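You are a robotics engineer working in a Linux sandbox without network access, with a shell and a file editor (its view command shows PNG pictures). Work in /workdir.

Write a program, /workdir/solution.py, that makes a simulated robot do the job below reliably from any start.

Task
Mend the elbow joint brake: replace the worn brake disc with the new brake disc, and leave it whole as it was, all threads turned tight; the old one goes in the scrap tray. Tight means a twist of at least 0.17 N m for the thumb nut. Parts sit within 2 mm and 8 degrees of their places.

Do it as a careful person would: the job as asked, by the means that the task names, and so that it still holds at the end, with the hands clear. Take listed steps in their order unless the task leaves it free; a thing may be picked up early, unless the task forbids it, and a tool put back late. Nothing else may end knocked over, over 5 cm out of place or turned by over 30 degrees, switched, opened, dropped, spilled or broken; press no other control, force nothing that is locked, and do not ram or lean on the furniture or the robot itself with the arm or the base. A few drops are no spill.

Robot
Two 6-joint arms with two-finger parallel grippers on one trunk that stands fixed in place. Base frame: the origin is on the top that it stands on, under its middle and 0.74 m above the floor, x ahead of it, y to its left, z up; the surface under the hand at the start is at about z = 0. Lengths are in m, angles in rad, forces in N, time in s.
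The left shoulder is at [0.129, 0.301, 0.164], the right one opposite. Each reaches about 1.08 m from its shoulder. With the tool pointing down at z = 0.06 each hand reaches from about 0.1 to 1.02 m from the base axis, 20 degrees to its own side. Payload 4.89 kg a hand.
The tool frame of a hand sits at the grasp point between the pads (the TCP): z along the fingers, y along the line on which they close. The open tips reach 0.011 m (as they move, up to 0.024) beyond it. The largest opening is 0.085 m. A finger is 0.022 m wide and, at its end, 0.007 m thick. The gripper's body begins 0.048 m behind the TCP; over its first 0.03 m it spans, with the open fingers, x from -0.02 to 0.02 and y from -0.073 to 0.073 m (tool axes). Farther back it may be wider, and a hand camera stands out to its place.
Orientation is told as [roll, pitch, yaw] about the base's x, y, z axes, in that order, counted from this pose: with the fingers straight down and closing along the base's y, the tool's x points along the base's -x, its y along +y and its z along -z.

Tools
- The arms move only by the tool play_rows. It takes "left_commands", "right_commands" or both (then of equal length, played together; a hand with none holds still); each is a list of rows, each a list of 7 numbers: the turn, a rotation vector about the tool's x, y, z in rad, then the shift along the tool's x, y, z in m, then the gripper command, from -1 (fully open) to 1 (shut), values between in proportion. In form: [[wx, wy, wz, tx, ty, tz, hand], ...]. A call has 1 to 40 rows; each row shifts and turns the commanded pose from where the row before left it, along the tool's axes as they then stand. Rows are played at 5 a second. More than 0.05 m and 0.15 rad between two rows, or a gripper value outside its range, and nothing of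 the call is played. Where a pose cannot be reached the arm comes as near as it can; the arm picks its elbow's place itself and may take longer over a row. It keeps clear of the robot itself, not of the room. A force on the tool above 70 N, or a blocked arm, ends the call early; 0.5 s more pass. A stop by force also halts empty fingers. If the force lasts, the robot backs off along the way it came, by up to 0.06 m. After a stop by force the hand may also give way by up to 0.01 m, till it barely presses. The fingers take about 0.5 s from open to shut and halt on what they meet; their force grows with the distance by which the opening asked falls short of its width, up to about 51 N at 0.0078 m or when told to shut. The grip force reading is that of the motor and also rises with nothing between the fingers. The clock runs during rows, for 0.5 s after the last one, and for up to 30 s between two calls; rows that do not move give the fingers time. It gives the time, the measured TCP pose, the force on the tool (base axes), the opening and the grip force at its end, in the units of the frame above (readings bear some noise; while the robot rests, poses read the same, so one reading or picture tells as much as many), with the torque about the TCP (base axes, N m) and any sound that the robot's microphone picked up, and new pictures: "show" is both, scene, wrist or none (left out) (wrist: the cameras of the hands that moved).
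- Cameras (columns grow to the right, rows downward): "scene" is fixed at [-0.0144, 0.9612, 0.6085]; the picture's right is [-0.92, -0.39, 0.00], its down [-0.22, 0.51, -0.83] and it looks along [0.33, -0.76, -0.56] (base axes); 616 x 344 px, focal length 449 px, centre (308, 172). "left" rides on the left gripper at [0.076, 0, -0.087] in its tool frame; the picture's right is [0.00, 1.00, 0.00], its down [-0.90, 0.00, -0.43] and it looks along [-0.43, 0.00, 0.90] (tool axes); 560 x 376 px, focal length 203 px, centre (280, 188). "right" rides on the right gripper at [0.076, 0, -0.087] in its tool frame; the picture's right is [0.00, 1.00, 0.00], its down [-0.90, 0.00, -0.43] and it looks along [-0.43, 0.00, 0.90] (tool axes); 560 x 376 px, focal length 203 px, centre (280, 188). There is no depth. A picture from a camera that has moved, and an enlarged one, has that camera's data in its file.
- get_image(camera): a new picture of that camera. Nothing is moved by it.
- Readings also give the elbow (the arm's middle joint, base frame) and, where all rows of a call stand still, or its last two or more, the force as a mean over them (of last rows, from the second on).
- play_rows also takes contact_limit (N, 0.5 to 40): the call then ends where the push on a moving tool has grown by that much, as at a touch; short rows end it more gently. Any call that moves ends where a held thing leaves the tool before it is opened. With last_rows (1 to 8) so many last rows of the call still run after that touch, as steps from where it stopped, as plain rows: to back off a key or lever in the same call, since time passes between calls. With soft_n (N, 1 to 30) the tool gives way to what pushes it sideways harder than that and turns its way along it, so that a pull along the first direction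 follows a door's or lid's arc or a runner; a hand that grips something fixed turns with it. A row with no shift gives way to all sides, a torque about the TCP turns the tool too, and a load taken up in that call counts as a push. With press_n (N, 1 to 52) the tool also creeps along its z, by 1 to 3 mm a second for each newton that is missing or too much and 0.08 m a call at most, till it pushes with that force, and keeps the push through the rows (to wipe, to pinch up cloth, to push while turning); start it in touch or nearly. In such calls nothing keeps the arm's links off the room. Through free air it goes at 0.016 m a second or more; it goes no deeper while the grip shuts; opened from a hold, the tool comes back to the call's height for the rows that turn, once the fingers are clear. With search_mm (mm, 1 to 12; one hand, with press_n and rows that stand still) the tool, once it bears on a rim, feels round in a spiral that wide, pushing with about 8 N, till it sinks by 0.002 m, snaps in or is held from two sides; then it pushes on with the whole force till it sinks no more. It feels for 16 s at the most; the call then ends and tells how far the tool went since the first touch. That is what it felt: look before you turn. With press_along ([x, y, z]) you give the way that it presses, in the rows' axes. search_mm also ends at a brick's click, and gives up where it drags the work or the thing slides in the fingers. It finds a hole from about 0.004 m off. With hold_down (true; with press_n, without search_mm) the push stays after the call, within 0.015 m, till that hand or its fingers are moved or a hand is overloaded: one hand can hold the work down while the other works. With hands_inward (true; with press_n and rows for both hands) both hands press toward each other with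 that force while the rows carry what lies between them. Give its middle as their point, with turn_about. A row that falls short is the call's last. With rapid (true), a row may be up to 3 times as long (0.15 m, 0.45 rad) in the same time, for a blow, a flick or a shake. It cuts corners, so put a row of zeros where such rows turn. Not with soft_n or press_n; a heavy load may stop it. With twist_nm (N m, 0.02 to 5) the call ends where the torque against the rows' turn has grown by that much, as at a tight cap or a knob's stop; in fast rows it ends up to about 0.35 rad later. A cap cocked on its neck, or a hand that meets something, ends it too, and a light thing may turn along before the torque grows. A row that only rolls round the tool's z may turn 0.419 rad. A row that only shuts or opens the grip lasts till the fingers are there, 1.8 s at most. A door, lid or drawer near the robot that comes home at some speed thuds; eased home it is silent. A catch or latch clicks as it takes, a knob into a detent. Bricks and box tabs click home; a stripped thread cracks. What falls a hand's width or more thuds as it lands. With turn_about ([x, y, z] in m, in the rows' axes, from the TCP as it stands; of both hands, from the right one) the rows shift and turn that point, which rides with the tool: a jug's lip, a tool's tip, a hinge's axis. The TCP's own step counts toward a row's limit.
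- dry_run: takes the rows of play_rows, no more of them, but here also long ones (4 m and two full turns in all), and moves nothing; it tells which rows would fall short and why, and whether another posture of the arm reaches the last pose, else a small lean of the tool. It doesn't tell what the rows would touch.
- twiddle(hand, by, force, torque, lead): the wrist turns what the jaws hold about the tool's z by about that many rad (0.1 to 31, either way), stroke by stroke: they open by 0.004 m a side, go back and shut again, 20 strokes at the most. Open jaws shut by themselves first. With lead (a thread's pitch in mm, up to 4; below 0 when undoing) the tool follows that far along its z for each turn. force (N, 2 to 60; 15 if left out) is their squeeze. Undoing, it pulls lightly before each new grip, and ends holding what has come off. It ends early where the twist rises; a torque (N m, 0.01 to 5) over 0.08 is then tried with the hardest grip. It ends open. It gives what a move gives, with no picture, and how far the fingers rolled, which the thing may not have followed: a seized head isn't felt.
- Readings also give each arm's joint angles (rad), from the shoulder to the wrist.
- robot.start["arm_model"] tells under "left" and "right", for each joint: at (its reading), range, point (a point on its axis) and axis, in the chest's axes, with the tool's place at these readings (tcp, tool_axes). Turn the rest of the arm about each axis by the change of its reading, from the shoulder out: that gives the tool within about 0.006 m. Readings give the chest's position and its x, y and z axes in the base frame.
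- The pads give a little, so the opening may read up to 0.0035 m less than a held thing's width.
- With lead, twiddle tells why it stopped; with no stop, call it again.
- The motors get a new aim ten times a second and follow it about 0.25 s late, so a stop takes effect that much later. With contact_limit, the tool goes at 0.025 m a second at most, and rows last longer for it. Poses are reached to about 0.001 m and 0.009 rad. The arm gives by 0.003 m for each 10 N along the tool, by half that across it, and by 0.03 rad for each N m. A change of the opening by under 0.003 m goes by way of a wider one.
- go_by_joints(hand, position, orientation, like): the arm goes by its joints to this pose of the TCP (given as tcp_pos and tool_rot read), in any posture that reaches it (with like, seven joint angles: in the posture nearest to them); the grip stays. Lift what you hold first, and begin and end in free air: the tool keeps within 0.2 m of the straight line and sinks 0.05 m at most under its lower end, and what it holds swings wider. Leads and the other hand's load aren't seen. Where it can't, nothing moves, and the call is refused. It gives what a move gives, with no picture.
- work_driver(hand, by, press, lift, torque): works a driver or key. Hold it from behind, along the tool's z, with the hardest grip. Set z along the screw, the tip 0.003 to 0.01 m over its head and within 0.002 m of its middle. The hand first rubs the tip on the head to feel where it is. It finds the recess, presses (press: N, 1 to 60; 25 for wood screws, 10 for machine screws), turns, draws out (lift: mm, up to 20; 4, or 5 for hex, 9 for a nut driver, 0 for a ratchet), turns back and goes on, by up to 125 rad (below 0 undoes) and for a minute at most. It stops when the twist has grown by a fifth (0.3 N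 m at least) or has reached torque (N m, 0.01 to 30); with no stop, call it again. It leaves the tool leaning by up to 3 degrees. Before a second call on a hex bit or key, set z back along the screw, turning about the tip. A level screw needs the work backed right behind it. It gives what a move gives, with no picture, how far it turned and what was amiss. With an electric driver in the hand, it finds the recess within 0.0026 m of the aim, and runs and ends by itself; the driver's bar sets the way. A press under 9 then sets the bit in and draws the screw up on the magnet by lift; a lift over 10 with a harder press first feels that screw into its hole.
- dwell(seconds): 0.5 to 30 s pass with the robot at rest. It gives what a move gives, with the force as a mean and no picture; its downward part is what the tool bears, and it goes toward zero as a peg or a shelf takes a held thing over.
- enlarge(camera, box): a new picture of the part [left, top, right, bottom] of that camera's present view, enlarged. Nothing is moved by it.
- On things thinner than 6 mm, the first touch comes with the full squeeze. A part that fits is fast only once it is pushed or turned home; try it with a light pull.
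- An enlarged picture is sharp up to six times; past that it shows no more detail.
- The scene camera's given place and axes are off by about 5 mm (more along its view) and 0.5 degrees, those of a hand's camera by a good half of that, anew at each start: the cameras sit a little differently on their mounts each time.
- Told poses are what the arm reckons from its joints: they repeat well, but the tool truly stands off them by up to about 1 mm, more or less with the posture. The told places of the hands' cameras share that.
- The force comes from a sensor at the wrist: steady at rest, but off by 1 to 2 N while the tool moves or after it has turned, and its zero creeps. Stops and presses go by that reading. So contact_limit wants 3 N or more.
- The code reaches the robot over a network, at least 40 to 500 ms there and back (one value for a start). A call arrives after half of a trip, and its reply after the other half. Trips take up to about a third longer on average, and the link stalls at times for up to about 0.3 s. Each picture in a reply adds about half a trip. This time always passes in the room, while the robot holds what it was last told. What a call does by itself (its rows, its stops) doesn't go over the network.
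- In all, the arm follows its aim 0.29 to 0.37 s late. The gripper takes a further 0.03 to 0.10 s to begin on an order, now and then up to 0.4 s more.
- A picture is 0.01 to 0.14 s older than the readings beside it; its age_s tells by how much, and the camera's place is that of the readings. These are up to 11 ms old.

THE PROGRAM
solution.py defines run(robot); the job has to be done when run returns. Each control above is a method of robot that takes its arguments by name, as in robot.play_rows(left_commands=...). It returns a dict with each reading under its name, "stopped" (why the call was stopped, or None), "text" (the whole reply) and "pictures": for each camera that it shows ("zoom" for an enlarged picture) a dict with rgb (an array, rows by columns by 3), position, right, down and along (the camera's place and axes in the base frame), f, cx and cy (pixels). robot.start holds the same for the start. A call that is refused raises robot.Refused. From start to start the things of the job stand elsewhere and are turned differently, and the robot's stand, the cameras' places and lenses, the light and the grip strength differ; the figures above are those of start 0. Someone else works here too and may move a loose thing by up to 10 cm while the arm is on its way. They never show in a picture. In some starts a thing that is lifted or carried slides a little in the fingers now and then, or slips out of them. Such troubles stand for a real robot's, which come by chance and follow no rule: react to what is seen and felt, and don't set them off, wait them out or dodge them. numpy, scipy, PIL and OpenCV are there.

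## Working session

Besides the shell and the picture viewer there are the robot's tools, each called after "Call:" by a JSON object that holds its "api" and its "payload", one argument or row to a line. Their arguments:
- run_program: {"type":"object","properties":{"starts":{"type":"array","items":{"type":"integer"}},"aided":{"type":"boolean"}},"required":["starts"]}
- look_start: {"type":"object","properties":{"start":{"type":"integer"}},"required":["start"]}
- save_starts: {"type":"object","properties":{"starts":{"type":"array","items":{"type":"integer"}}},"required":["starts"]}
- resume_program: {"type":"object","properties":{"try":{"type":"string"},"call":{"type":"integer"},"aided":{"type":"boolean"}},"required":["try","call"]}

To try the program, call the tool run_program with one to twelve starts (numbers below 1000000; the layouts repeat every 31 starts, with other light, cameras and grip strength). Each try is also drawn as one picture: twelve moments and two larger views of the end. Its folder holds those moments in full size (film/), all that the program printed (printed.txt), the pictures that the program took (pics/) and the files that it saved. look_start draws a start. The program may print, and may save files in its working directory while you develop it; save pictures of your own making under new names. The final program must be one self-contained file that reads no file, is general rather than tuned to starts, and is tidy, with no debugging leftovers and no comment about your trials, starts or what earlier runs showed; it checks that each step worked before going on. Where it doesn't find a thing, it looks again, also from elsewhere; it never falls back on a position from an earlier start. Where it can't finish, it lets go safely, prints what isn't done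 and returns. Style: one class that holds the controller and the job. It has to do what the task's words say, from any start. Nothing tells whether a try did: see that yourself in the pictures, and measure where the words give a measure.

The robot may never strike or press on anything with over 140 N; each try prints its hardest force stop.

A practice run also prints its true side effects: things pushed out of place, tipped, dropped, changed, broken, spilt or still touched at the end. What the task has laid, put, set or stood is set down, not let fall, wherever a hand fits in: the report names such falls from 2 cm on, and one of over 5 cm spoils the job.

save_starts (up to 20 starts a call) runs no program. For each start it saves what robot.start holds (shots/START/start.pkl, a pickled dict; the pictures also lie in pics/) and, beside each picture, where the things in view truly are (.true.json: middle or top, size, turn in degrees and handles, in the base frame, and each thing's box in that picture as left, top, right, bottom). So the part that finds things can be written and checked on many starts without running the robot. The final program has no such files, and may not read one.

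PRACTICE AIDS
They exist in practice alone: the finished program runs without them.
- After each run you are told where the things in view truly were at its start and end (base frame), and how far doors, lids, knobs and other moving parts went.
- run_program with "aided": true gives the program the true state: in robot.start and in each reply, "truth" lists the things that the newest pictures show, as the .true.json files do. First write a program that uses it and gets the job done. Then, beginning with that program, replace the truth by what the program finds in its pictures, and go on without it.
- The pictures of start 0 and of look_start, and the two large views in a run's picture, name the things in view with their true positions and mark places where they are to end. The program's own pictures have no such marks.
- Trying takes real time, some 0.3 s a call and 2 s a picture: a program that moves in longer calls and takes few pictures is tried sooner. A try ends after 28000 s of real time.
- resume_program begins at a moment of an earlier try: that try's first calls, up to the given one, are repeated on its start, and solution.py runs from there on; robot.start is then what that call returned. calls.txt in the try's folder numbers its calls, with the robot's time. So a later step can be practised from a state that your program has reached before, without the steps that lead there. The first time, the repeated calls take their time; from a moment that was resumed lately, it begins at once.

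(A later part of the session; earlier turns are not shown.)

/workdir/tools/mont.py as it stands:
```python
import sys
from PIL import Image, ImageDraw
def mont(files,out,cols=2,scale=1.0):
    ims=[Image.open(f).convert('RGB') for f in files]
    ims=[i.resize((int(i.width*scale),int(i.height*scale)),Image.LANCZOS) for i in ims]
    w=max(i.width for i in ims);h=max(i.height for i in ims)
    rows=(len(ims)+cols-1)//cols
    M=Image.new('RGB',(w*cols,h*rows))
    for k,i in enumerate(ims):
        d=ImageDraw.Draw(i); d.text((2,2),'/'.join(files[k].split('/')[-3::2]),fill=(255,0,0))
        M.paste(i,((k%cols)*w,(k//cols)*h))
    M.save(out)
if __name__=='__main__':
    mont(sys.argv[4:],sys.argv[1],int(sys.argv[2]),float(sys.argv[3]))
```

```bash
cd /workdir && sed -n 330,660p src/main.py
```

```text
        grey = ~mat & (abs(warmth) < 0.12) & (red < 0.25)
        dark = ~mat & (abs(warmth) < 0.25) & (light < -0.25)
        picture['tones'] = {'mat': mat, 'grey': grey & (light > -0.25), 'dark': dark,
                            'light': ~dark, 'warm': warmth > 0.22, 'cool': warmth < 0.22,
                            'brass': (warmth > 0.1) & (red < 0.45) & ~mat,
                            'red': (red > 0.28) & (blue > -0.13)}
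        return picture

    def box(self, pose, part):
        """The part of the camera's view that holds a part at this pose, with a margin."""
        tool, camera = self.tool(), self.arm.camera
        view = {**self.arm.picture, 'arm': self.arm,
                **{key: self.frame(tool).apply(value) for key, value in camera.items()}}
        view['position'] = view['position'] + tool[:3]
        pixels = self.project(view, self.circle(part.radius + 0.008, part.height, 16)[0] + pose[:3])
        size = np.array(view['rgb'].shape[1::-1])
        half = np.clip((np.ptp(pixels, axis=0) / size).max(), 1 / 6, 1) * size / 2
        middle = np.clip((pixels.min(axis=0) + pixels.max(axis=0)) / 2, half, size - half)
        return [int(round(value)) for value in (*(middle - half), *(middle + half))]

    @staticmethod
    def project(picture, points, error=None):
        """Pixels of points in the base frame, allowing for the camera's error on its mount."""
        error = picture['arm'].camera_error if error is None else error
        axes = np.array([picture['right'], picture['down'], picture['along']]).T
        seen = ((points - picture['position']) @ axes - error[:3]) \
            @ Rotation.from_rotvec(error[3:]).as_matrix()
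        return (picture['f'] * seen[..., :2] / np.maximum(seen[..., 2:], 1e-3)
                + (picture['cx'] - 0.5, picture['cy'] - 0.5))

    @staticmethod
    def sample(image, pixels, border=cv2.BORDER_CONSTANT):
        return cv2.remap(image.astype(np.float32), np.clip(pixels, -9, 9999).astype(np.float32),
                         None, cv2.INTER_LINEAR, borderMode=border)

    def outline(self, picture, edges, poses, error=None):
        """Pixels of the edges at each of the poses, and the directions across them."""
        points = np.einsum('nij,kmj->knmi', self.frame(poses).as_matrix(), edges)
        pixels, ahead = self.project(picture, points + poses[:, None, :3], error)
        along = ahead - pixels
        along /= np.linalg.norm(along, axis=-1, keepdims=True) + 1e-12
        return pixels, along[..., ::-1] * (-1, 1)

    def snap(self, picture, edges, pose, reach):
        """The sharpest change of colour within so many pixels across each edge point."""
        (pixels,), (across,) = self.outline(picture, edges, pose[None])
        steps = np.arange(-reach - 1, reach + 1.1, 0.5)
        line = pixels[:, None] + steps[:, None] * across[:, None]
        along = across[:, None, ::-1] * (-1, 1)
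        profile = np.mean([self.sample(picture['colour'], line + k * along, cv2.BORDER_REPLICATE)
                           for k in range(-2, 3)], axis=0)
        change = np.linalg.norm(profile[:, 2:] - profile[:, :-2], axis=-1)
        peak = np.clip(change.argmax(axis=1), 1, change.shape[1] - 2)
        before, top, after = (change[np.arange(len(peak)), peak + k] for k in (-1, 0, 1))
        offset = steps[peak + 1] + np.clip((after - before) / (4 * (2 * top - before - after) + 1e-9),
                                           -0.5, 0.5)
        size = np.array(picture['rgb'].shape[1::-1])
        inside = ((pixels > 3) & (pixels < size - 4)).all(axis=1)
        found = inside & (top >= np.maximum(before, after)) & (top > 0.012)
        return SimpleNamespace(pixels=pixels + offset[:, None] * across, across=across,
                               offset=offset, found=found)

    def misfit(self, picture, edges, pose, seen, error=None):
        pixels = self.outline(picture, edges, pose[None], error)[0][0]
        return ((pixels - seen.pixels) * seen.across).sum(axis=1)[seen.found]

    def fit(self, picture, edges, guess, freedoms):
        """The pose at which the edges match the picture best, and the share of them that do.

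        Each freedom is the largest change of the pose one way and the steps to try each side.
        """
        ways = np.array([way for way, _ in freedoms])
        grid = np.stack(np.meshgrid(*(np.arange(-steps, steps + 1) / max(steps, 1)
                                      for _, steps in freedoms)), axis=-1).reshape(-1, len(ways))
        scale = picture['f'] / np.linalg.norm(
            guess[:3] + (0, 0, edges[..., 2].mean()) - picture['position'])
        stride = scale * max(np.linalg.norm(way[:3]) / steps for way, steps in freedoms if steps)
        smooth = cv2.GaussianBlur(picture['colour'], (0, 0), max(0.4 * stride, 0.6))
        pixels, across = self.outline(picture, edges, guess + grid @ ways)
        change = sum(self.sample(np.gradient(smooth, axis=1 - k), pixels) * across[..., k, None]
                     for k in (0, 1))
        amounts = grid[np.sqrt(np.linalg.norm(change, axis=-1)).mean(axis=1).argmax()]
        for reach in (max(stride, 3), 3, 2):
            seen = self.snap(picture, edges, guess + amounts @ ways, reach)
            amounts = least_squares(
                lambda trial: np.r_[self.misfit(picture, edges, guess + trial @ ways, seen), trial],
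                amounts, loss='cauchy', f_scale=reach / 4).x
        pose = guess + amounts @ ways
        seen = self.snap(picture, edges, pose, 4)
        return pose, np.mean(seen.found & (abs(seen.offset) < 1.2))

    def fit_upright(self, picture, part, guess, span=0.005):
        """Fit a part that stands at a known height within the span of the guess."""
        freedoms = [(span * self.X, 6), (span * self.Y, 6)]
        if part.period:
            freedoms.append((part.period / 2 * self.YAW, round(part.period / 0.14)))
        return self.fit(picture, part.edges, guess, freedoms)

    def candidates(self, part, pictures, middle, span, floor=0.0):
        """Places near the middle where the part's colour rings show, the likeliest first."""
        step = 0.002
        axis = np.arange(-span, span, step)
        x, y = np.meshgrid(middle[0] + axis, middle[1] + axis)
        total = np.zeros_like(x, np.float32)
        for picture in pictures:
            score = 1.0
            for tone, inner, outer, height in part.rings:
                pixels = self.project(picture, np.dstack([x, y, np.full_like(x, floor + height)]))
                offsets = step * np.arange(-round(outer / step), round(outer / step) + 1)
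                radii = np.hypot(*np.meshgrid(offsets, offsets))
                ring = ((radii >= inner) & (radii <= outer)).astype(np.float32)
                score = score * cv2.filter2D(self.sample(picture['tones'][tone], pixels), -1,
                                             ring / ring.sum(), borderType=cv2.BORDER_CONSTANT)
            total += score / len(pictures)
        total = cv2.GaussianBlur(total, (0, 0), 0.05 * part.radius / step)
        places = []
        while len(places) < 4 and total.max() > 0.12:
            best = np.unravel_index(total.argmax(), total.shape)
            places.append(np.array([x[best], y[best], floor, 0, 0, 0]))
            total[np.hypot(x - x[best], y - y[best]) < 1.5 * part.radius] = 0
        return places

    def calibrate(self, part, pictures, guess):
        """Find a fixed part's pose and the camera's error together, from several sides."""
        poses = [self.fit_upright(picture, part, guess, 0.008)[0] for picture in pictures]
        free = self.X + self.Y + self.YAW * bool(part.period)
        yaws = poses[0][5] + self.wrap(np.array(poses)[:, 5] - poses[0][5], part.period or 1)
        pose = np.median(poses, axis=0) * (1 - self.YAW) + np.median(yaws) * self.YAW
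        poses = [own * (1 - self.YAW) + pose * self.YAW for own in poses]
        for softness in (3, 1, 0.7):
            sights = [self.snap(picture, part.edges, own, 4) for picture, own in zip(pictures, poses)]

            def residuals(trial):
                misfits = [self.misfit(picture, part.edges, pose + trial[6:] * free, seen, trial[:6])
                           for picture, seen in zip(pictures, sights)]
                return np.concatenate([*misfits, trial[:3] / 0.001, trial[3:6] / 0.003, trial[6:]])

            result = least_squares(residuals, np.r_[self.arm.camera_error, np.zeros(6)],
                                   loss='cauchy', f_scale=softness, x_scale=0.001).x
            self.arm.camera_error, pose = result[:6], pose + result[6:] * free
            poses = [pose] * len(pictures)
        share = np.mean([seen.found & (abs(seen.offset) < 1.5) for seen in sights])
        if share < 0.35:
            raise self.Mishap(f'the pictures of the {part.name} do not agree')
        return pose

    # ---------------------------------------------------------------- the bench

    def survey(self):
        """Find the joint, the new disc and the tray, and map what stands on the bench."""
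        pictures, middle = [], np.mean(self.VIEWPOINTS, axis=0)
        for viewpoints in (self.VIEWPOINTS, self.MORE_VIEWPOINTS):
            for viewpoint in viewpoints:
                self.travel(np.array(viewpoint))
                pictures.append(self.picture())
            for part in (self.cover, self.new_disc, self.tray):
                part.pose = self.pick_out(part, pictures, middle, 0.55)
            missing = [part.name for part in (self.cover, self.new_disc, self.tray)
                       if part.pose is None]
            if not missing:
                return self.draw_map(pictures)
        raise self.Mishap('not found: ' + ', '.join(missing))

    def pick_out(self, part, pictures, middle, span):
        """The candidate whose edges match best over all the pictures."""
        best, best_share = None, 0.4
        for place in self.candidates(part, pictures, middle, span, part.seat if part.mounted else 0):
            fits = sorted((self.fit_upright(picture, part, place, 0.008) for picture in pictures),
                          key=lambda fit: -fit[1])
            share = np.mean([share for _, share in fits[:3]])
            if share > best_share:
                best, best_share = fits[0][0], share
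        return best

    def draw_map(self, pictures):
        """For each layer, the distance from every cell to the nearest thing that high.

        Space is empty wherever a picture shows the mat through it.
        """
        cells = np.dstack(np.meshgrid(*self.BENCH, indexing='ij'))
        seen = np.ones(cells.shape[:2], bool)
        for part in (self.new_disc, self.tray):
            seen &= self.apart(cells, part.pose) > part.radius + 0.015
        bases = np.min([self.apart(cells, arm.base) for arm in self.arms.values()], axis=0) < 0.08
        from_joint = self.apart(cells, self.cover.pose)
        mats = [cv2.erode(np.uint8(picture['tones']['mat']), np.ones((3, 3))) for picture in pictures]
        self.map = []
        for height in np.arange(0, 0.2, self.LAYER):
            points = np.dstack([cells, np.full(seen.shape, height)])
            for picture, mat in zip(pictures, mats):
                seen &= self.sample(mat, self.project(picture, points)) < 0.9
            if height > 0:
                seen &= from_joint > 0.1
            joint = (from_joint < self.brake.radius) & (height < 0.11)
            solid = cv2.morphologyEx(np.uint8(seen | bases | joint), cv2.MORPH_OPEN, np.ones((3, 3)))
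            self.map.append(self.CELL * cv2.distanceTransform(1 - solid, cv2.DIST_L2, 5))

    def gap(self, points, part):
        """Level distance from the points to whatever else reaches up to them."""
        layer = np.clip(points[..., 2] / self.LAYER, 0, len(self.map) - 1).astype(int)
        cells = [np.clip(np.round((points[..., k] - axis[0]) / self.CELL), 0, len(axis) - 1).astype(int)
                 for k, axis in enumerate(self.BENCH)]
        gap = np.array(self.map)[layer, cells[0], cells[1]]
        for other in (*self.parts, self.tray):
            if other is not part and not other.mounted:
                beside = self.apart(points, other.pose) - other.radius
                gap = np.where(points[..., 2] < other.height + 0.008, np.minimum(gap, beside), gap)
        return gap

    def room(self, poses, part):
        """The least gap round the fingers, knuckles, camera and wrist at each hand pose."""
        finger = part.opening / 2 + 0.004
        discs = np.array([(0, finger, -0.02, 0.012), (0, -finger, -0.02, 0.012),
                          (0, 0.053, 0.03, 0.022), (0, -0.053, 0.03, 0.022),
                          (-0.076, 0, 0.06, 0.035), (0, 0, 0.1, 0.055)])
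        points = poses[:, None, :3] + np.einsum('nij,mj->nmi', self.frame(poses).as_matrix(), discs[:, :3])
        return (self.gap(points, part) - discs[:, 3]).min(axis=1)

    def choose(self, poses, part, cost=0.0):
        """The hand pose with enough room and the least cost that the arm can reach, if any."""
        poses = np.array(poses)
        roll = abs(self.roll(poses))
        cost = cost + 0.01 * roll + 5 * np.maximum(0.025 - self.room(poses, part), 0)
        order = [k for k in np.argsort(cost) if roll[k] < self.ROLL_RANGE]
        return next((poses[k] for k in order[:24] if self.can_reach(poses[k])), None)

    def free_place(self, part):
        """A hand pose that stands the part on clear mat near the joint."""
        x, y, yaw = np.meshgrid(np.arange(-0.26, 0.27, 0.02), np.arange(-0.26, 0.27, 0.02),
                                np.arange(8) * np.pi / 4)
        poses = (self.at_height(self.joint, part.grip) + np.outer(x, self.X) + np.outer(y, self.Y)
                 + np.outer(yaw, self.YAW))
        gap = self.gap(poses[:, :3] * (1, 1, 0), part) - part.radius
        usable = (gap > 0.005) & (self.apart(poses, self.arms['right'].base) < self.REACH[1] - 0.05)
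        usable &= self.apart(poses, self.arm.base) > self.REACH[0] + 0.03
        if not usable.any():
            raise self.Mishap(f'no free place for the {part.name}')
        poses, gap = poses[usable], gap[usable]
        return self.choose(poses, part, self.apart(poses, self.joint) + 3 * np.maximum(0.045 - gap, 0))

    def view_of(self, pose, roll, height):
        """A reachable hand pose from which the camera looks down on a place."""
        distance, bearing, _ = self.polar(pose)
        distance = np.clip(distance, self.REACH[0] + 0.03, self.REACH[1] - 0.5 * (height - 0.14))
        return self.around_base(distance, bearing, height) + roll * self.YAW

    def find(self, part):
        """Look for a loose part where it was last, then all over the bench."""
        near = [self.view_of(part.pose, roll, self.TRAVEL_HEIGHT + 0.02) for roll in (0, 2.0, -2.0)]
        far = self.VIEWPOINTS + self.MORE_VIEWPOINTS if self.hand == 'right' else ()
        for count, viewpoint in enumerate((*near, *map(np.array, far))):
            if not self.can_reach(viewpoint):
                continue
            self.travel(viewpoint)
            places = self.candidates(part, [self.picture()], part.pose, 0.2 if count < 3 else 0.5)
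            for place in sorted(places, key=lambda place: self.apart(place, part.pose)):
                if any(self.apart(place, other.pose) < 0.008 for other in self.parts if other is not part):
                    continue
                guess = place + part.pose[5] * self.YAW
                pose, share = self.fit_upright(self.picture(place, part), part, guess)
                if share > 0.5:
                    part.pose = pose
                    return
        raise self.Mishap(f'the {part.name} is not to be seen')

    def inspect(self, part, guess):
        """A close look at a part that should be at the guess."""
        pose, share = self.fit_upright(self.picture(guess, part), part, guess, 0.004)
        if share < 0.45:
            raise self.Mishap(f'the {part.name} is not where it was expected')
        return pose

    # ---------------------------------------------------------------- handling

    def seat_of(self, part):
        """The pose of a part on the joint."""
        pose = self.at_height(self.joint, part.seat)
        if part in self.nuts:
            return self.compose(pose, part.side * self.STUD_RADIUS * self.X)
        return pose

    def grasp_yaws(self, part):
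        """Hand yaws that suit the part where it is, and later on the joint."""
        across_studs = np.pi * np.arange(2)
        if part.mounted and part is not self.cover:
            return self.joint[5] + across_studs
        if part is self.magnet:
            return part.pose[5] + across_studs
        if part is self.new_disc and self.shaft.pose is not None:
            return part.pose[5] + self.joint[5] - self.shaft.pose[5] + np.arange(6) * np.pi / 3
        return self.polar(part.pose)[2] + np.arange(-5, 6) * np.pi / 6

    def grasp(self, part):
        """Close the hand on a part, looking once more just before going down."""
        if not part.mounted:
            self.find(part)
        self.arm.opening = part.opening
        goal = self.choose([[*part.pose[:2], part.pose[2] + part.grip, 0, 0, yaw]
                            for yaw in self.grasp_yaws(part)], part)
        if goal is None:
            raise self.Mishap(f'the hand cannot get at the {part.name}')
        self.travel(goal + 0.04 * self.Z)
        if not part.mounted:
            before, part.pose = part.pose, self.inspect(part, part.pose)
            goal += part.pose - before
        self.go_down(goal, part)
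        self.close_on(part)

    def go_down(self, goal, part):
        """Bring the open fingers down round a part."""
        self.settle(goal + 0.03 * self.Z)
        if self.rise(goal[2] - self.tool()[2], contact_limit=8):
            raise self.Mishap(f'the fingers met something on the way to the {part.name}')
        self.settle(goal)

    def close_on(self, part):
        self.set_fingers(0.0)
        if abs(self.reading('grip_width') - part.width) > 0.003:
            raise self.Mishap(f'the fingers did not close on the {part.name}')
        self.held = part
        part.in_hand = self.compose(self.invert(self.tool()), part.pose) * (1 - self.Y)

    def release(self):
        part, self.held = self.held, None
        part.pose = self.compose(self.tool(), part.in_hand) * (1, 1, 0, 0, 0, 1)
        self.set_fingers(part.opening)
        self.rise(0.035, 0.015)

    def take(self, part):
        """Get a part into the hand, from the joint or from the bench."""
        if self.held is part:
```

```bash
cd /workdir && sed -n 660,1100p src/main.py; cat tools/dbg.py; cat tools/off.py; cat tools/vis.py
```

```text
        if self.held is part:
            return
        if part.mounted and part in self.nuts:
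            self.unscrew(part)
        else:
            self.grasp(part)
        from_joint, part.mounted = part.mounted, False
        if from_joint:
            clear = 0.1 + part.grip - self.tool()[2] if part is self.cover else 0.025
            if self.rise(clear, contact_limit=30):
                self.release()
                part.mounted, part.pose = True, self.seat_of(part)
                raise self.Mishap(f'the {part.name} does not come off')

    def set_down(self, goal):
        """Stand the held part down gently; the goal is the hand's pose when it touches."""
        part = self.held
        self.travel(goal + 0.02 * self.Z)
        touched = self.rise(-0.035, 0.003, contact_limit=5)
        if touched and self.tool()[2] > goal[2] + 0.011:
            self.rise(0.03, 0.015)
            raise self.Mishap(f'something lies under the {part.name}')
        self.release()

    def park(self):
        goal = self.free_place(self.held)
        if goal is None:
            raise self.Mishap(f'no free place for the {self.held.name} is in reach')
        self.set_down(goal)

    def look_in_hand(self):
        """See how the held part sits in the fingers now."""
        part, tool = self.held, self.tool()
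        guess = self.compose(tool, part.in_hand)
        cos, sin = np.cos(tool[5]), np.sin(tool[5])
        freedoms = [(0.005 * (cos * self.X + sin * self.Y), 7), (0.007 * self.Z, 7),
                    (0.12 * (cos * self.LEAN_Y - sin * self.LEAN_X), 2),
                    (0.001 * (cos * self.Y - sin * self.X), 0)]
        if part.period:
            freedoms.append((0.1 * self.YAW, 1))
        x, y, _ = (self.frame(part.in_hand).apply(part.edges[0]) + part.in_hand[:3]).T
        in_sight = (abs(y) < part.width / 2 - 0.001) | (x < -0.015)
        pose, share = self.fit(self.picture(guess, part), part.edges[:, in_sight], guess, freedoms)
        return self.compose(self.invert(tool), pose), share

    # ---------------------------------------------------------------- threads

    def stroke_start(self, nut, roll, lift):
        """Grip the nut anew with the wrist at this roll, the nut so far above its seat."""
        nut.pose = self.seat_of(nut) + lift * self.Z
        goal = self.rolled(nut.pose, roll, nut.pose[2] + nut.grip)
        self.held = None
        self.set_fingers(nut.width + 0.009)
        if abs(roll - self.roll(self.tool())) > 0.1:
            self.twist(roll - self.roll(self.tool()))
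        self.settle(goal)
        self.close_on(nut)

    def on_thread(self):
        """Pull lightly on the held nut and feel whether the thread keeps it down."""
        before = self.tool()[2]
        self.rise(0.004, 0.002)
        if self.tool()[2] - before > 0.0025:
            return False
        self.rise(-0.004)
        return True

    def unscrew(self, nut):
        stroke = 2 * self.ROLL_RANGE
        lead = self.THREAD_PITCH * stroke / (2 * np.pi)
        goal = self.rolled(nut.pose, -self.ROLL_RANGE, nut.pose[2] + nut.grip)
        self.arm.opening = nut.opening
        self.travel(goal + 0.04 * self.Z)
        self.go_down(goal, nut)
        for count in range(12):
            self.stroke_start(nut, -self.ROLL_RANGE, min(count * lead, 0.006))
            self.twist(stroke, lead)
            if not self.on_thread():
                return
        raise self.Mishap(f'the {nut.name} does not come off its thread')

    def torque(self):
        self.play([np.zeros(6)])
        return self.reading('torque')[2]

    def screw_down(self, nut):
        stroke = 2 * self.ROLL_RANGE
        lead = self.THREAD_PITCH * stroke / (2 * np.pi)
        for count in range(1, 14):
            self.stroke_start(nut, self.ROLL_RANGE, max(0.006 - count * lead, 0))
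            while self.roll(self.tool()) > 0.5 - self.ROLL_RANGE:
                angle = self.roll(self.tool()) + self.ROLL_RANGE
                if self.twist(-angle, -lead * angle / stroke, 0.41 if count < 5 else 0.15, twist_nm=0.15):
                    if self.tighten(nut):
                        return
                    break
        raise self.Mishap(f'the {nut.name} does not come down on its seat')

    def tighten(self, nut):
        """Turn on in small steps; tell whether the twist reached what counts as tight."""
        self.stroke_start(nut, 0, 0)
        rest = self.torque()
        for _ in range(16):
            self.twist(-0.04)
            if self.reading('torque')[2] - rest > self.TIGHT:
                return True
        return False

    # ---------------------------------------------------------------- the job

    def measure_joint(self, part, views):
        """Look at the joint from several sides; this also trues the camera."""
        pictures, self.arm.opening = [], self.WIDE_OPEN
        guess = self.joint if part is self.brake else part.pose
        for roll, height in views:
            self.travel(self.rolled(guess, roll, height))
            pictures.append(self.picture(guess, part))
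        self.joint = self.at_height(self.calibrate(part, pictures, guess), 0)
        for other in self.parts:
            if other.mounted:
                other.pose = self.seat_of(other)

    def remove(self, part):
        if part.mounted or self.held is part:
            self.take(part)
            self.park()

    def over_tray(self, leans):
        """A hand pose that puts the worn disc on the tray's floor, leaning out if it must."""
        heading = self.polar(self.tray.pose)[2]
        outward = np.sin(heading) * self.LEAN_X - np.cos(heading) * self.LEAN_Y
        for lean in leans:
            floor = self.at_height(self.tray.pose, 0.004 + self.worn_disc.radius * abs(lean))
            goal = self.choose([self.compose(floor * (1 - self.YAW) + lean * outward + yaw * self.YAW,
                                             self.worn_disc.grip * self.Z)
                                for yaw in heading + np.arange(-1, 2) * np.pi / 2], self.worn_disc)
            if goal is not None:
                return goal
        return None

    def scrap(self):
        disc = self.worn_disc
        self.find(self.tray)
        if self.hand == 'right' and self.over_tray((0, 0.1, 0.2, 0.3, 0.4)) is None:
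            self.use('left')
        self.take(disc)
        goal = self.over_tray((0, 0.1, 0.2, 0.3, 0.4) if self.hand == 'right' else (0, -0.15, -0.3))
        if goal is None:
            raise self.Mishap('the scrap tray is out of reach')
        self.set_down(goal)
        self.find(self.tray)
        self.inspect(disc, self.at_height(disc.pose, 0.004))

    def measure_shaft(self):
        self.use('right')
        self.arm.opening = self.WIDE_OPEN
        self.travel(self.rolled(self.joint, 0, 0.125))
        self.shaft.pose = self.inspect(self.shaft, self.joint)

    def mount(self, part):
        self.take(part)
        seat = self.seat_of(part)
        if part is self.new_disc:
            seat[5] = self.shaft.pose[5]
        if part.period:
            yaws = seat[5] + np.arange(round(2 * np.pi / part.period)) * part.period
            goals = [self.compose(seat + (yaw - seat[5]) * self.YAW, self.invert(part.in_hand)) for yaw in yaws]
            goal = min(goals, key=lambda g: abs(self.wrap(g[5] - self.joint[5], np.pi)) + 0.01 * abs(self.roll(g)))
        else:
            goal = self.rolled(seat, self.ROLL_RANGE if part in self.nuts else 0, seat[2] + part.grip)
        seat[5] = goal[5] + part.in_hand[5]
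        goal[3:5] = 0
        entry = self.at_height(goal, 0.1 + part.grip + (0.005 if part is self.cover else 0))
        self.travel(entry)
        seen, share = self.look_in_hand()
        offset = self.compose(goal, part.in_hand) - seat
        goal[:3] -= offset[:3]
        self.settle(self.at_height(goal, entry[2]))
        if part in self.nuts:
            self.rise(-0.016, 0.002, contact_limit=4)
            self.twist(-2 * self.ROLL_RANGE, press_n=4)
            if not self.on_thread():
                raise self.Mishap(f'the {part.name} has not taken the thread')
            self.screw_down(part)
        else:
            self.rise(goal[2] - entry[2] - 0.008, 0.004, contact_limit=10)
            if self.tool()[2] > goal[2] + 0.004:
                self.rise(entry[2] - self.tool()[2])
                raise self.Mishap(f'the {part.name} does not go on')
        self.release()
        part.mounted, part.pose = True, seat
        self.inspect(part, seat)

    def attempt(self, step, *arguments):
        """Do a step, going over it again after a mishap."""
        for tries_left in reversed(range(3)):
            try:
                return step(*arguments)
            except self.Mishap as mishap:
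                print(f'{step.__name__}: {mishap}')
                if not tries_left:
                    raise
                if not self.held:
                    self.set_fingers(max(self.arm.opening, 0.04))
                    self.rise(0.03, 0.01)

    def steps(self):
        yield 'look over the bench', self.survey
        yield 'find the cover', self.measure_joint, self.cover, ((-2.1, 0.19), (0, 0.19), (2.1, 0.19))
        yield 'take off the cover', self.remove, self.cover
        yield 'find the brake', self.measure_joint, self.brake, (
            (0, 0.22), (-2.6, 0.16), (-2.6, 0.125), (-0.9, 0.125), (0.9, 0.125), (2.6, 0.125))
        for part in (*self.nuts, self.magnet):
            yield f'take off the {part.name}', self.remove, part
        yield 'put the worn disc in the scrap tray', self.scrap
        yield 'find the shaft', self.measure_shaft
        for part in (self.new_disc, self.magnet, *self.nuts, self.cover):
            yield f'fit the {part.name}', self.mount, part

    def run(self):
        steps = list(self.steps())
        try:
            self.hand = 'left'
            self.use('right')
            while steps:
                self.attempt(*steps[0][1:])
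                steps.pop(0)
        except (self.Mishap, self.robot.Refused) as trouble:
            print(f'Stopped: {trouble}. Not done: ' + '; '.join(step[0] for step in steps))
        self.withdraw()


def run(robot):
    BrakeRepair(robot).run()


import pickle, traceback, time, os
class Dbg(BrakeRepair):
    LOG=None
    def log(s,*a):
        if Dbg.LOG is None: Dbg.LOG=open('log.txt','w')
        print(*a,file=Dbg.LOG); Dbg.LOG.flush()
    n=0; k=0
    def call(s,control,**a):
        r=super().call(control,**a); s.n+=1
        if control in('play_rows','twiddle'):
            h=s.hand; rows=np.array(a.get(h+'_commands',[[0]*7])); o={k:v for k,v in a.items() if 'commands' not in k}
            ex=[l[:90] for l in r['text'].split('\n') if not l.startswith(('left_','right_','chest','time_s','right joints allow','left joints allow'))]
            who=[f.name for f in traceback.extract_stack()[:-2] if f.name not in('run','attempt','<module>','play','wrapped')][-2:]
            t=s.tool()
            s.log(f" {s.n} t{r['time_s']} {'/'.join(who)} n{len(rows)} {o or ''} p={np.round(t[:3]*1000,1).tolist()} r={np.round(t[3:],3).tolist()} F={r[h+'_force']} T={r[h+'_torque']} w={r[h+'_grip_width']} g={r[h+'_grip_force']}",ex or '')
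        return r
    def can_reach(s,g):
        s.n+=1; r=super().can_reach(g)
        if not r: s.log('   unreachable',np.round(g,3).tolist())
        return r
    def picture(s,pose=None,part=None):
        p=super().picture(pose,part); p['part']=part; p['n']=s.n; s.pics.append({**{k:v for k,v in p.items() if k not in('tones','colour','arm','part')},'name':part and part.name,'pose':pose,'hand':s.hand,'err':s.arm.camera_error.copy(),'mat':s.arm.mat,'tool':s.tool(),'truth':s.readings.get('truth'),'who':traceback.extract_stack()[-2].name,'held':s.held and s.held.name,'in_hand':s.held and s.held.in_hand})
        return p
    def truth(s,part,pose):
        key={'cover':'cover','magnet':'magnet','worn disc':'worn','new disc':'new brake','scrap tray':'scrap tray'}.get(part.name,'nut' if 'nut' in part.name else 'zzz')
        T=[t for t in s.readings.get('truth') or [] if key in t['name'] and 'centre' in t]
        if not T: return ''
        t=min(T,key=lambda t:np.hypot(*(np.array(t['centre'][:2])-pose[:2])))
        return f"TRUE {t['centre']} {t.get('yaw')} "+str({k:v for k,v in t.items() if k not in('name','centre','yaw','size','box','handles')})
    def fit(s,picture,edges,guess,freedoms):
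        pose,share=super().fit(picture,edges,guess,freedoms)
        part=picture.get('part')
        if part is not None:
            who=[f.name for f in traceback.extract_stack()[:-1] if f.name not in('fit_upright','wrapped','<listcomp>')][-1]
            s.log(f"   FIT {picture['n']} {who} {part.name} {np.round(pose[:3]*1000,2).tolist()} {np.round(np.degrees(pose[3:]),1).tolist()} d={np.round((pose-guess)[:3]*1000,2).tolist()} share {share:.2f}",s.truth(part,pose))
            im=picture['rgb'].copy()
            for u in s.outline(picture,edges,pose[None])[0][0]:
                if abs(u).max()<3000: cv2.circle(im,tuple(int(x) for x in np.round(u*16)),16,(255,0,255),-1,cv2.LINE_AA,4)
            cv2.putText(im,f"{picture['n']} {who} {part.name} {share:.2f}",(4,18),0,.6,(255,0,0),2)
            cv2.imwrite(f"fit_{picture['n']:04d}_{who}.jpg",im[...,::-1])
        return pose,share
    def calibrate(s,part,pictures,guess):
        p=super().calibrate(part,pictures,guess); s.log('   CAL',part.name,np.round(p*1000,2).tolist(),np.round(s.arm.camera_error*1000,2).tolist()); return p
    def look_in_hand(s):
        was=s.held.in_hand.copy(); r=super().look_in_hand(); seen=r[0] if isinstance(r,tuple) else s.held.in_hand
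        s.log('   INHAND',s.held.name,'was',np.round(was[:3]*1000,2).tolist(),np.round(np.degrees(was[3:]),1).tolist(),'seen',np.round(seen[:3]*1000,2).tolist(),np.round(np.degrees(seen[3:]),1).tolist()); return r
    def attempt(s,step,*a):
        s.log('STEP',step.__name__,[getattr(x,'name','') for x in a],'call',s.n)
        s.save(s.n)
        def wrapped(*a):
            try: return step(*a)
            except s.Mishap as e: s.log('MISHAP call',s.n,e); raise
        wrapped.__name__=step.__name__
        return super().attempt(wrapped,*a)
    def save(s,n):
        st={k:v for k,v in s.__dict__.items() if k not in('robot','readings','pics','states')}
        s.states[n]=pickle.dumps(st)
def run(robot):
    d=Dbg(robot); d.pics=[]; d.states={}
    try: d.run()
    finally:
        d.save(d.n); pickle.dump(d.pics,open('pics.pkl','wb')); pickle.dump(d.states,open('states.pkl','wb'))
import sys; sys.path[:0]=['tools','src']
from vis import mont,draw
import numpy as np,cv2,pickle,time
from main import BrakeRepair
class Fake:
    def __init__(s,n): s.start=pickle.load(open(f'shots/{n}/start.pkl','rb'))
    def get_image(s,camera): return {'pictures':{camera:s.next}}
    def enlarge(s,camera,box): return {'pictures':{'zoom':s.next}}
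def load(b,p,part=None):
    b.robot.next=p
    return b.picture() if part is None else b.picture(np.array([.3,.2,0,0,0,0.]),part)
import numpy as np, cv2, pickle
from scipy.spatial.transform import Rotation as Rot
from scipy.optimize import least_squares
from scipy.ndimage import map_coordinates
def cam(pic,m):
    A=np.array([pic['right'],pic['down'],pic['along']]).T
    A=Rot.from_matrix(A).as_matrix()
    return pic['position']+A@m[:3], A@Rot.from_rotvec(m[3:6]).as_matrix()
def proj(pic,m,P,off=0.5):
    c,A=cam(pic,m); d=(P-c)@A
    x=d[...,:2]/d[...,2:]
    if len(m)>6: x=x*(1+m[6]+m[7]*(x**2).sum(-1,keepdims=True))
    return x*pic['f']+[pic['cx']-off,pic['cy']-off]
def circle(c,r,n=72):
    a=np.arange(n)*2*np.pi/n; N=np.c_[np.cos(a),np.sin(a),0*a]
    return np.array(c)+r*N, np.c_[-N[:,1],N[:,0],0*a]
def samp(img,uv):
    return cv2.remap(img,uv[...,0].astype('f4'),uv[...,1].astype('f4'),cv2.INTER_LINEAR,borderMode=cv2.BORDER_REPLICATE)
def snap(pic,m,P,T,img,reach,sign=0):
    uv=proj(pic,m,P); t=proj(pic,m,P+1e-4*T)-uv; t/=np.linalg.norm(t,axis=1,keepdims=True); n=np.c_[-t[:,1],t[:,0]]
    s=np.arange(-reach-1,reach+1.01,.5)
    prof=np.mean([samp(img,uv[:,None]+s[None,:,None]*n[:,None]+k*t[:,None]) for k in (-2,-1,0,1,2)],0)
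    g=prof[:,2:]-prof[:,:-2]
    g=np.linalg.norm(g,axis=2) if g.ndim==3 else (g*sign if sign else abs(g))
    k=np.clip(g.argmax(1),1,g.shape[1]-2); i=np.arange(len(k))
    a,b,c=g[i,k-1],g[i,k],g[i,k+1]
    d=s[1:-1][k]+.5*np.clip(.5*(a-c)/(a-2*b+c-1e-9),-1,1)
    ok=(uv>3).all(1)&(uv<np.array(img.shape[1::-1])-4).all(1)&(b>=a)&(b>=c)
    return uv+d[:,None]*n,n,b,ok
def mont(ims,cols,out,sc=1):
    ims=[cv2.resize(i,None,fx=sc,fy=sc,interpolation=cv2.INTER_AREA) for i in ims]
    h=max(i.shape[0] for i in ims);w=max(i.shape[1] for i in ims);rows=(len(ims)+cols-1)//cols
    M=np.zeros((h*rows,w*cols,3),np.uint8)
    for k,i in enumerate(ims): M[k//cols*h:k//cols*h+i.shape[0],k%cols*w:k%cols*w+i.shape[1]]=i if i.ndim==3 else i[...,None]
    cv2.imwrite(out,M[...,::-1])
def draw(im,uv,col=(255,0,0)):
    for u in uv.reshape(-1,2):
        if np.isfinite(u).all() and abs(u).max()<5000: cv2.circle(im,tuple(np.round(u*16).astype(int)),12,col,-1,cv2.LINE_AA,4)
def rect(pic,m,c,half,res=.0001):
    g=np.arange(-half,half,res); X,Y=np.meshgrid(c[0]+g,c[1]-g)
    return samp(pic['rgb'],proj(pic,m,np.dstack([X,Y,X*0+c[2]])))
```

```bash
cd /workdir && ls runs | tail -20; ls runs/015_start0 | head -80; grep -n -E "STEP|MISHAP|CAL" runs/015_start0/log.txt; tail -30 runs/015_start0/log.txt | cut -c1-260
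```

```text
008_start0
009_start0
010_start0
011_start0
012_start0
013_start0
014_start12
014_start13
014_start17
014_start19
014_start2
014_start3
014_start5
014_start8
015_start0
015_start1
015_start13
015_start3
015_start5
015_start8
calls.txt
film
film.png
fit_0014_calibrate.jpg
fit_0016_calibrate.jpg
fit_0018_calibrate.jpg
fit_0040_calibrate.jpg
fit_0042_calibrate.jpg
fit_0044_calibrate.jpg
fit_0046_calibrate.jpg
fit_0048_calibrate.jpg
fit_0050_calibrate.jpg
fit_0216_find.jpg
fit_0250_find.jpg
fit_0251_inspect.jpg
fit_0253_inspect.jpg
fit_0257_find.jpg
fit_0260_inspect.jpg
fit_0267_find.jpg
fit_0275_find.jpg
fit_0279_inspect.jpg
fit_0288_look_in_hand.jpg
fit_0297_inspect.jpg
fit_0301_find.jpg
fit_0304_inspect.jpg
fit_0319_find.jpg
fit_0322_inspect.jpg
fit_0331_look_in_hand.jpg
fit_0340_inspect.jpg
fit_0344_find.jpg
fit_0347_inspect.jpg
fit_0361_look_in_hand.jpg
fit_0434_inspect.jpg
fit_0438_find.jpg
fit_0441_inspect.jpg
fit_0447_look_in_hand.jpg
fit_0582_inspect.jpg
fit_0586_find.jpg
fit_0587_find.jpg
fit_0588_find.jpg
fit_0589_find.jpg
fit_0593_find.jpg
fit_0594_find.jpg
fit_0595_find.jpg
fit_0596_find.jpg
fit_0600_find.jpg
fit_0601_find.jpg
fit_0602_find.jpg
fit_0603_find.jpg
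fit_0607_find.jpg
fit_0608_find.jpg
fit_0609_find.jpg
fit_0610_find.jpg
fit_0614_find.jpg
fit_0615_find.jpg
fit_0616_find.jpg
fit_0617_find.jpg
fit_0621_find.jpg
fit_0622_find.jpg
fit_0623_find.jpg
fit_0627_find.jpg
fit_0628_find.jpg
fit_0629_find.jpg
fit_0630_find.jpg
fit_0634_find.jpg
fit_0635_find.jpg
fit_0636_find.jpg
fit_0637_find.jpg
fit_0641_find.jpg
fit_0642_find.jpg
fit_0643_find.jpg
fit_0644_find.jpg
fit_0648_find.jpg
fit_0649_find.jpg
fit_0650_find.jpg
fit_0651_find.jpg
fit_0655_find.jpg
fit_0656_find.jpg
fit_0657_find.jpg
fit_0658_find.jpg
3:STEP survey [] call 2
9:STEP measure_joint ['cover', ''] call 12
16:   CAL cover [273.14, 275.04, 44.0, 0.0, 0.0, 0.0] [-0.71, 0.33, -4.49, 7.64, -0.67, -0.02]
17:STEP remove ['cover'] call 18
36:STEP measure_joint ['brake', ''] call 38
49:   CAL brake [273.34, 274.97, 0.0, 0.0, 0.0, 1565.82] [-0.05, -0.83, 0.04, 5.07, -3.59, -1.14]
50:STEP remove ['first thumb nut'] call 50
123:STEP remove ['second thumb nut'] call 123
198:STEP remove ['magnet'] call 198
211:STEP scrap [] call 212
244:STEP measure_shaft [] call 251
247:STEP mount ['new disc'] call 253
253:MISHAP call 261 the right arm fell short of its pose: 
259:MISHAP call 269 the right arm fell short of its pose: 
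286:STEP mount ['magnet'] call 297
300:MISHAP call 313 the magnet slipped out of the fingers
326:STEP mount ['first thumb nut'] call 340
419:STEP mount ['second thumb nut'] call 434
566:STEP mount ['cover'] call 582
621:MISHAP call 658 the cover is not to be seen
678:MISHAP call 736 the cover is not to be seen
735:MISHAP call 814 the cover is not to be seen
   FIT 777 find cover [115.31, 238.66, 0.0] [0.0, 0.0, 27.2] d=[0.46, 3.51, 0.0] share 0.38 TRUE [0.113, 0.236, 0.039] -63.0 {'tilt': 0, 'foot_top_z': [0.0, 0.078]}
   FIT 778 find cover [410.06, 239.64, 0.0] [0.0, 0.0, 27.2] d=[5.21, 4.49, 0.0] share 0.11 TRUE [0.113, 0.236, 0.039] -63.0 {'tilt': 0, 'foot_top_z': [0.0, 0.078]}
   FIT 779 find cover [398.82, 318.51, 0.0] [0.0, 0.0, 27.2] d=[-0.03, 3.36, 0.0] share 0.06 TRUE [0.113, 0.236, 0.039] -63.0 {'tilt': 0, 'foot_top_z': [0.0, 0.078]}
 781 t987.5 find/travel n11  p=[170.7, 249.6, 319.7] r=[0.0, 0.0, 0.0] F=[0.7, 0.5, -5.7] T=[-0.11, 0.37, -0.03] w=0.04 g=0.0 
   FIT 783 find cover [113.5, 235.71, 0.0] [0.0, 0.0, 27.2] d=[-1.35, -3.44, 0.0] share 0.35 TRUE [0.113, 0.236, 0.039] -63.0 {'tilt': 0, 'foot_top_z': [0.0, 0.078]}
   FIT 784 find cover [237.04, 252.99, 0.0] [0.0, 0.0, 27.2] d=[4.19, 3.84, 0.0] share 0.17 TRUE [0.113, 0.236, 0.039] -63.0 {'tilt': 0, 'foot_top_z': [0.0, 0.078]}
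   FIT 785 find cover [387.74, 248.47, 0.0] [0.0, 0.0, 27.2] d=[4.89, 1.33, 0.0] share 0.14 TRUE [0.113, 0.236, 0.039] -63.0 {'tilt': 0, 'foot_top_z': [0.0, 0.078]}
   FIT 786 find cover [408.2, 539.11, 0.0] [0.0, 0.0, 27.2] d=[-2.65, 3.96, 0.0] share 0.11 TRUE [0.113, 0.236, 0.039] -63.0 {'tilt': 0, 'foot_top_z': [0.0, 0.078]}
 788 t991.5 find/travel n9  p=[199.6, 300.1, 279.6] r=[0.001, 0.003, -1.196] F=[0.4, 0.8, -8.9] T=[-0.18, 0.45, -0.05] w=0.04 g=0.1 
   FIT 790 find cover [114.61, 237.45, 0.0] [0.0, 0.0, 27.2] d=[1.76, 0.3, 0.0] share 0.42 TRUE [0.113, 0.236, 0.039] -63.0 {'tilt': 0, 'foot_top_z': [0.0, 0.078]}
   FIT 791 find cover [258.21, 312.19, 0.0] [0.0, 0.0, 27.2] d=[5.36, -4.96, 0.0] share 0.23 TRUE [0.113, 0.236, 0.039] -63.0 {'tilt': 0, 'foot_top_z': [0.0, 0.078]}
   FIT 792 find cover [17.32, 53.42, 0.0] [0.0, 0.0, 27.2] d=[-3.52, -1.73, 0.0] share 0.26 TRUE [0.113, 0.236, 0.039] -63.0 {'tilt': 0, 'foot_top_z': [0.0, 0.078]}
   FIT 793 find cover [392.88, 257.56, 0.0] [0.0, 0.0, 27.2] d=[2.03, 2.41, 0.0] share 0.10 TRUE [0.113, 0.236, 0.039] -63.0 {'tilt': 0, 'foot_top_z': [0.0, 0.078]}
 795 t996.4 find/travel n13  p=[419.2, 99.8, 362.1] r=[-0.002, -0.006, 0.601] F=[0.9, 0.4, -4.0] T=[-0.1, 0.29, -0.02] w=0.04 g=0.1 
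   FIT 797 find cover [149.38, 224.33, 0.0] [0.0, 0.0, 27.2] d=[4.53, -4.82, 0.0] share 0.12 TRUE [0.113, 0.236, 0.039] -63.0 {'tilt': 0, 'foot_top_z': [0.0, 0.078]}
   FIT 798 find cover [288.51, 223.85, 0.0] [0.0, 0.0, 27.2] d=[3.67, 4.7, 0.0] share 0.15 TRUE [0.113, 0.236, 0.039] -63.0 {'tilt': 0, 'foot_top_z': [0.0, 0.078]}
   FIT 799 find cover [424.86, 210.88, 0.0] [0.0, 0.0, 27.2] d=[4.01, -2.27, 0.0] share 0.12 TRUE [0.113, 0.236, 0.039] -63.0 {'tilt': 0, 'foot_top_z': [0.0, 0.078]}
   FIT 800 find cover [504.1, 202.67, 0.0] [0.0, 0.0, 27.2] d=[-2.75, 1.52, 0.0] share 0.17 TRUE [0.113, 0.236, 0.039] -63.0 {'tilt': 0, 'foot_top_z': [0.0, 0.078]}
 802 t1001.8 find/travel n16  p=[239.7, 120.1, 360.0] r=[0.003, 0.002, 2.798] F=[0.6, -0.5, 1.3] T=[0.08, 0.1, 0.01] w=0.04 g=0.0 
   FIT 804 find cover [115.31, 235.62, 0.0] [0.0, 0.0, 27.2] d=[-5.54, 6.47, 0.0] share 0.25 TRUE [0.113, 0.236, 0.039] -63.0 {'tilt': 0, 'foot_top_z': [0.0, 0.078]}
   FIT 805 find cover [279.98, 223.02, 0.0] [0.0, 0.0, 27.2] d=[3.13, -2.13, 0.0] share 0.15 TRUE [0.113, 0.236, 0.039] -63.0 {'tilt': 0, 'foot_top_z': [0.0, 0.078]}
   FIT 806 find cover [420.21, 221.33, 0.0] [0.0, 0.0, 27.2] d=[5.36, 4.18, 0.0] share 0.11 TRUE [0.113, 0.236, 0.039] -63.0 {'tilt': 0, 'foot_top_z': [0.0, 0.078]}
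   FIT 807 find cover [435.8, 521.24, 0.0] [0.0, 0.0, 27.2] d=[-5.05, -1.91, 0.0] share 0.08 TRUE [0.113, 0.236, 0.039] -63.0 {'tilt': 0, 'foot_top_z': [0.0, 0.078]}
 809 t1005.1 find/travel n5  p=[360.7, 259.8, 299.0] r=[-0.005, 0.0, 2.199] F=[0.6, -0.1, 0.0] T=[0.02, 0.09, 0.02] w=0.04 g=0.1 
   FIT 811 find cover [114.73, 238.84, 0.0] [0.0, 0.0, 27.2] d=[-4.12, 3.7, 0.0] share 0.33 TRUE [0.113, 0.236, 0.039] -63.0 {'tilt': 0, 'foot_top_z': [0.0, 0.078]}
   FIT 812 find cover [295.28, 237.75, 0.0] [0.0, 0.0, 27.2] d=[-1.57, 4.61, 0.0] share 0.16 TRUE [0.113, 0.236, 0.039] -63.0 {'tilt': 0, 'foot_top_z': [0.0, 0.078]}
   FIT 813 find cover [430.6, 235.04, 0.0] [0.0, 0.0, 27.2] d=[3.75, 3.89, 0.0] share 0.15 TRUE [0.113, 0.236, 0.039] -63.0 {'tilt': 0, 'foot_top_z': [0.0, 0.078]}
   FIT 814 find cover [451.96, 544.26, 0.0] [0.0, 0.0, 27.2] d=[-2.89, 1.11, 0.0] share 0.11 TRUE [0.113, 0.236, 0.039] -63.0 {'tilt': 0, 'foot_top_z': [0.0, 0.078]}
MISHAP call 814 the cover is not to be seen
 815 t1009.6 withdraw/travel n12  p=[394.5, -75.4, 350.4] r=[0.007, -0.002, 0.517] F=[0.7, 0.3, -3.7] T=[-0.07, 0.3, -0.04] w=0.04 g=0.1 
```

```bash
cd /workdir && mkdir -p v && python tools/mont.py v/a.png 3 0.8 runs/015_start0/fit_0586_find.jpg runs/015_start0/fit_0593_find.jpg runs/015_start0/fit_0600_find.jpg runs/015_start0/fit_0014_calibrate.jpg runs/015_start0/fit_0016_calibrate.jpg runs/015_start8/fit_0014_calibrate.jpg; grep -E "FIT (586|593|600|14|16|18) " runs/015_start0/log.txt;  grep -E "FIT (14|16|18) |CAL" runs/015_start8/log.txt; ls runs/015_start8 | head -20
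```

```text
   FIT 14 calibrate cover [273.36, 273.89, 44.0] [0.0, 0.0, 0.0] d=[-2.61, 1.63, 0.0] share 0.34 TRUE [0.273, 0.275, 0.083] -90.0 {'tilt': 0, 'foot_top_z': [0.044, 0.122]}
   FIT 16 calibrate cover [271.97, 276.7, 44.0] [0.0, 0.0, 0.0] d=[-4.0, 4.44, 0.0] share 0.36 TRUE [0.273, 0.275, 0.083] -90.0 {'tilt': 0, 'foot_top_z': [0.044, 0.122]}
   FIT 18 calibrate cover [272.39, 273.06, 44.0] [0.0, 0.0, 0.0] d=[-3.59, 0.8, 0.0] share 0.38 TRUE [0.273, 0.275, 0.083] -90.0 {'tilt': 0, 'foot_top_z': [0.044, 0.122]}
   FIT 586 find cover [114.39, 234.53, 0.0] [0.0, 0.0, 27.2] d=[3.54, 1.38, 0.0] share 0.38 TRUE [0.113, 0.236, 0.039] -63.0 {'tilt': 0, 'foot_top_z': [0.0, 0.078]}
   FIT 593 find cover [114.67, 234.94, 0.0] [0.0, 0.0, 27.2] d=[-4.17, -2.21, 0.0] share 0.34 TRUE [0.113, 0.236, 0.039] -63.0 {'tilt': 0, 'foot_top_z': [0.0, 0.078]}
   FIT 600 find cover [111.67, 236.08, 0.0] [0.0, 0.0, 27.2] d=[0.82, -3.07, 0.0] share 0.32 TRUE [0.113, 0.236, 0.039] -63.0 {'tilt': 0, 'foot_top_z': [0.0, 0.078]}
   FIT 14 calibrate cover [268.99, 278.83, 44.0] [0.0, 0.0, 0.0] d=[-0.01, 5.66, 0.0] share 0.27 TRUE [0.273, 0.275, 0.083] -90.0 {'tilt': 0, 'foot_top_z': [0.044, 0.122]}
   FIT 16 calibrate cover [270.4, 273.69, 44.0] [0.0, 0.0, 0.0] d=[1.39, 0.52, 0.0] share 0.26 TRUE [0.273, 0.275, 0.083] -90.0 {'tilt': 0, 'foot_top_z': [0.044, 0.122]}
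   FIT 18 calibrate cover [273.1, 278.38, 44.0] [0.0, 0.0, 0.0] d=[4.09, 5.22, 0.0] share 0.25 TRUE [0.273, 0.275, 0.083] -90.0 {'tilt': 0, 'foot_top_z': [0.044, 0.122]}
   CAL cover [271.04, 276.14, 44.0, 0.0, 0.0, 0.0] [14.31, 18.17, -3.72, 75.12, -68.16, -0.07]
   CAL brake [271.45, 276.28, 0.0, 0.0, 0.0, 1575.92] [-0.34, 0.53, -5.38, 3.98, -1.38, -0.4]
calls.txt
film
film.png
fit_0014_calibrate.jpg
fit_0016_calibrate.jpg
fit_0018_calibrate.jpg
fit_0022_calibrate.jpg
fit_0024_calibrate.jpg
fit_0026_calibrate.jpg
fit_0043_calibrate.jpg
fit_0045_calibrate.jpg
fit_0047_calibrate.jpg
fit_0049_calibrate.jpg
fit_0051_calibrate.jpg
fit_0053_calibrate.jpg
fit_0233_find.jpg
fit_0237_find.jpg
log.txt
pics
pics.pkl
```

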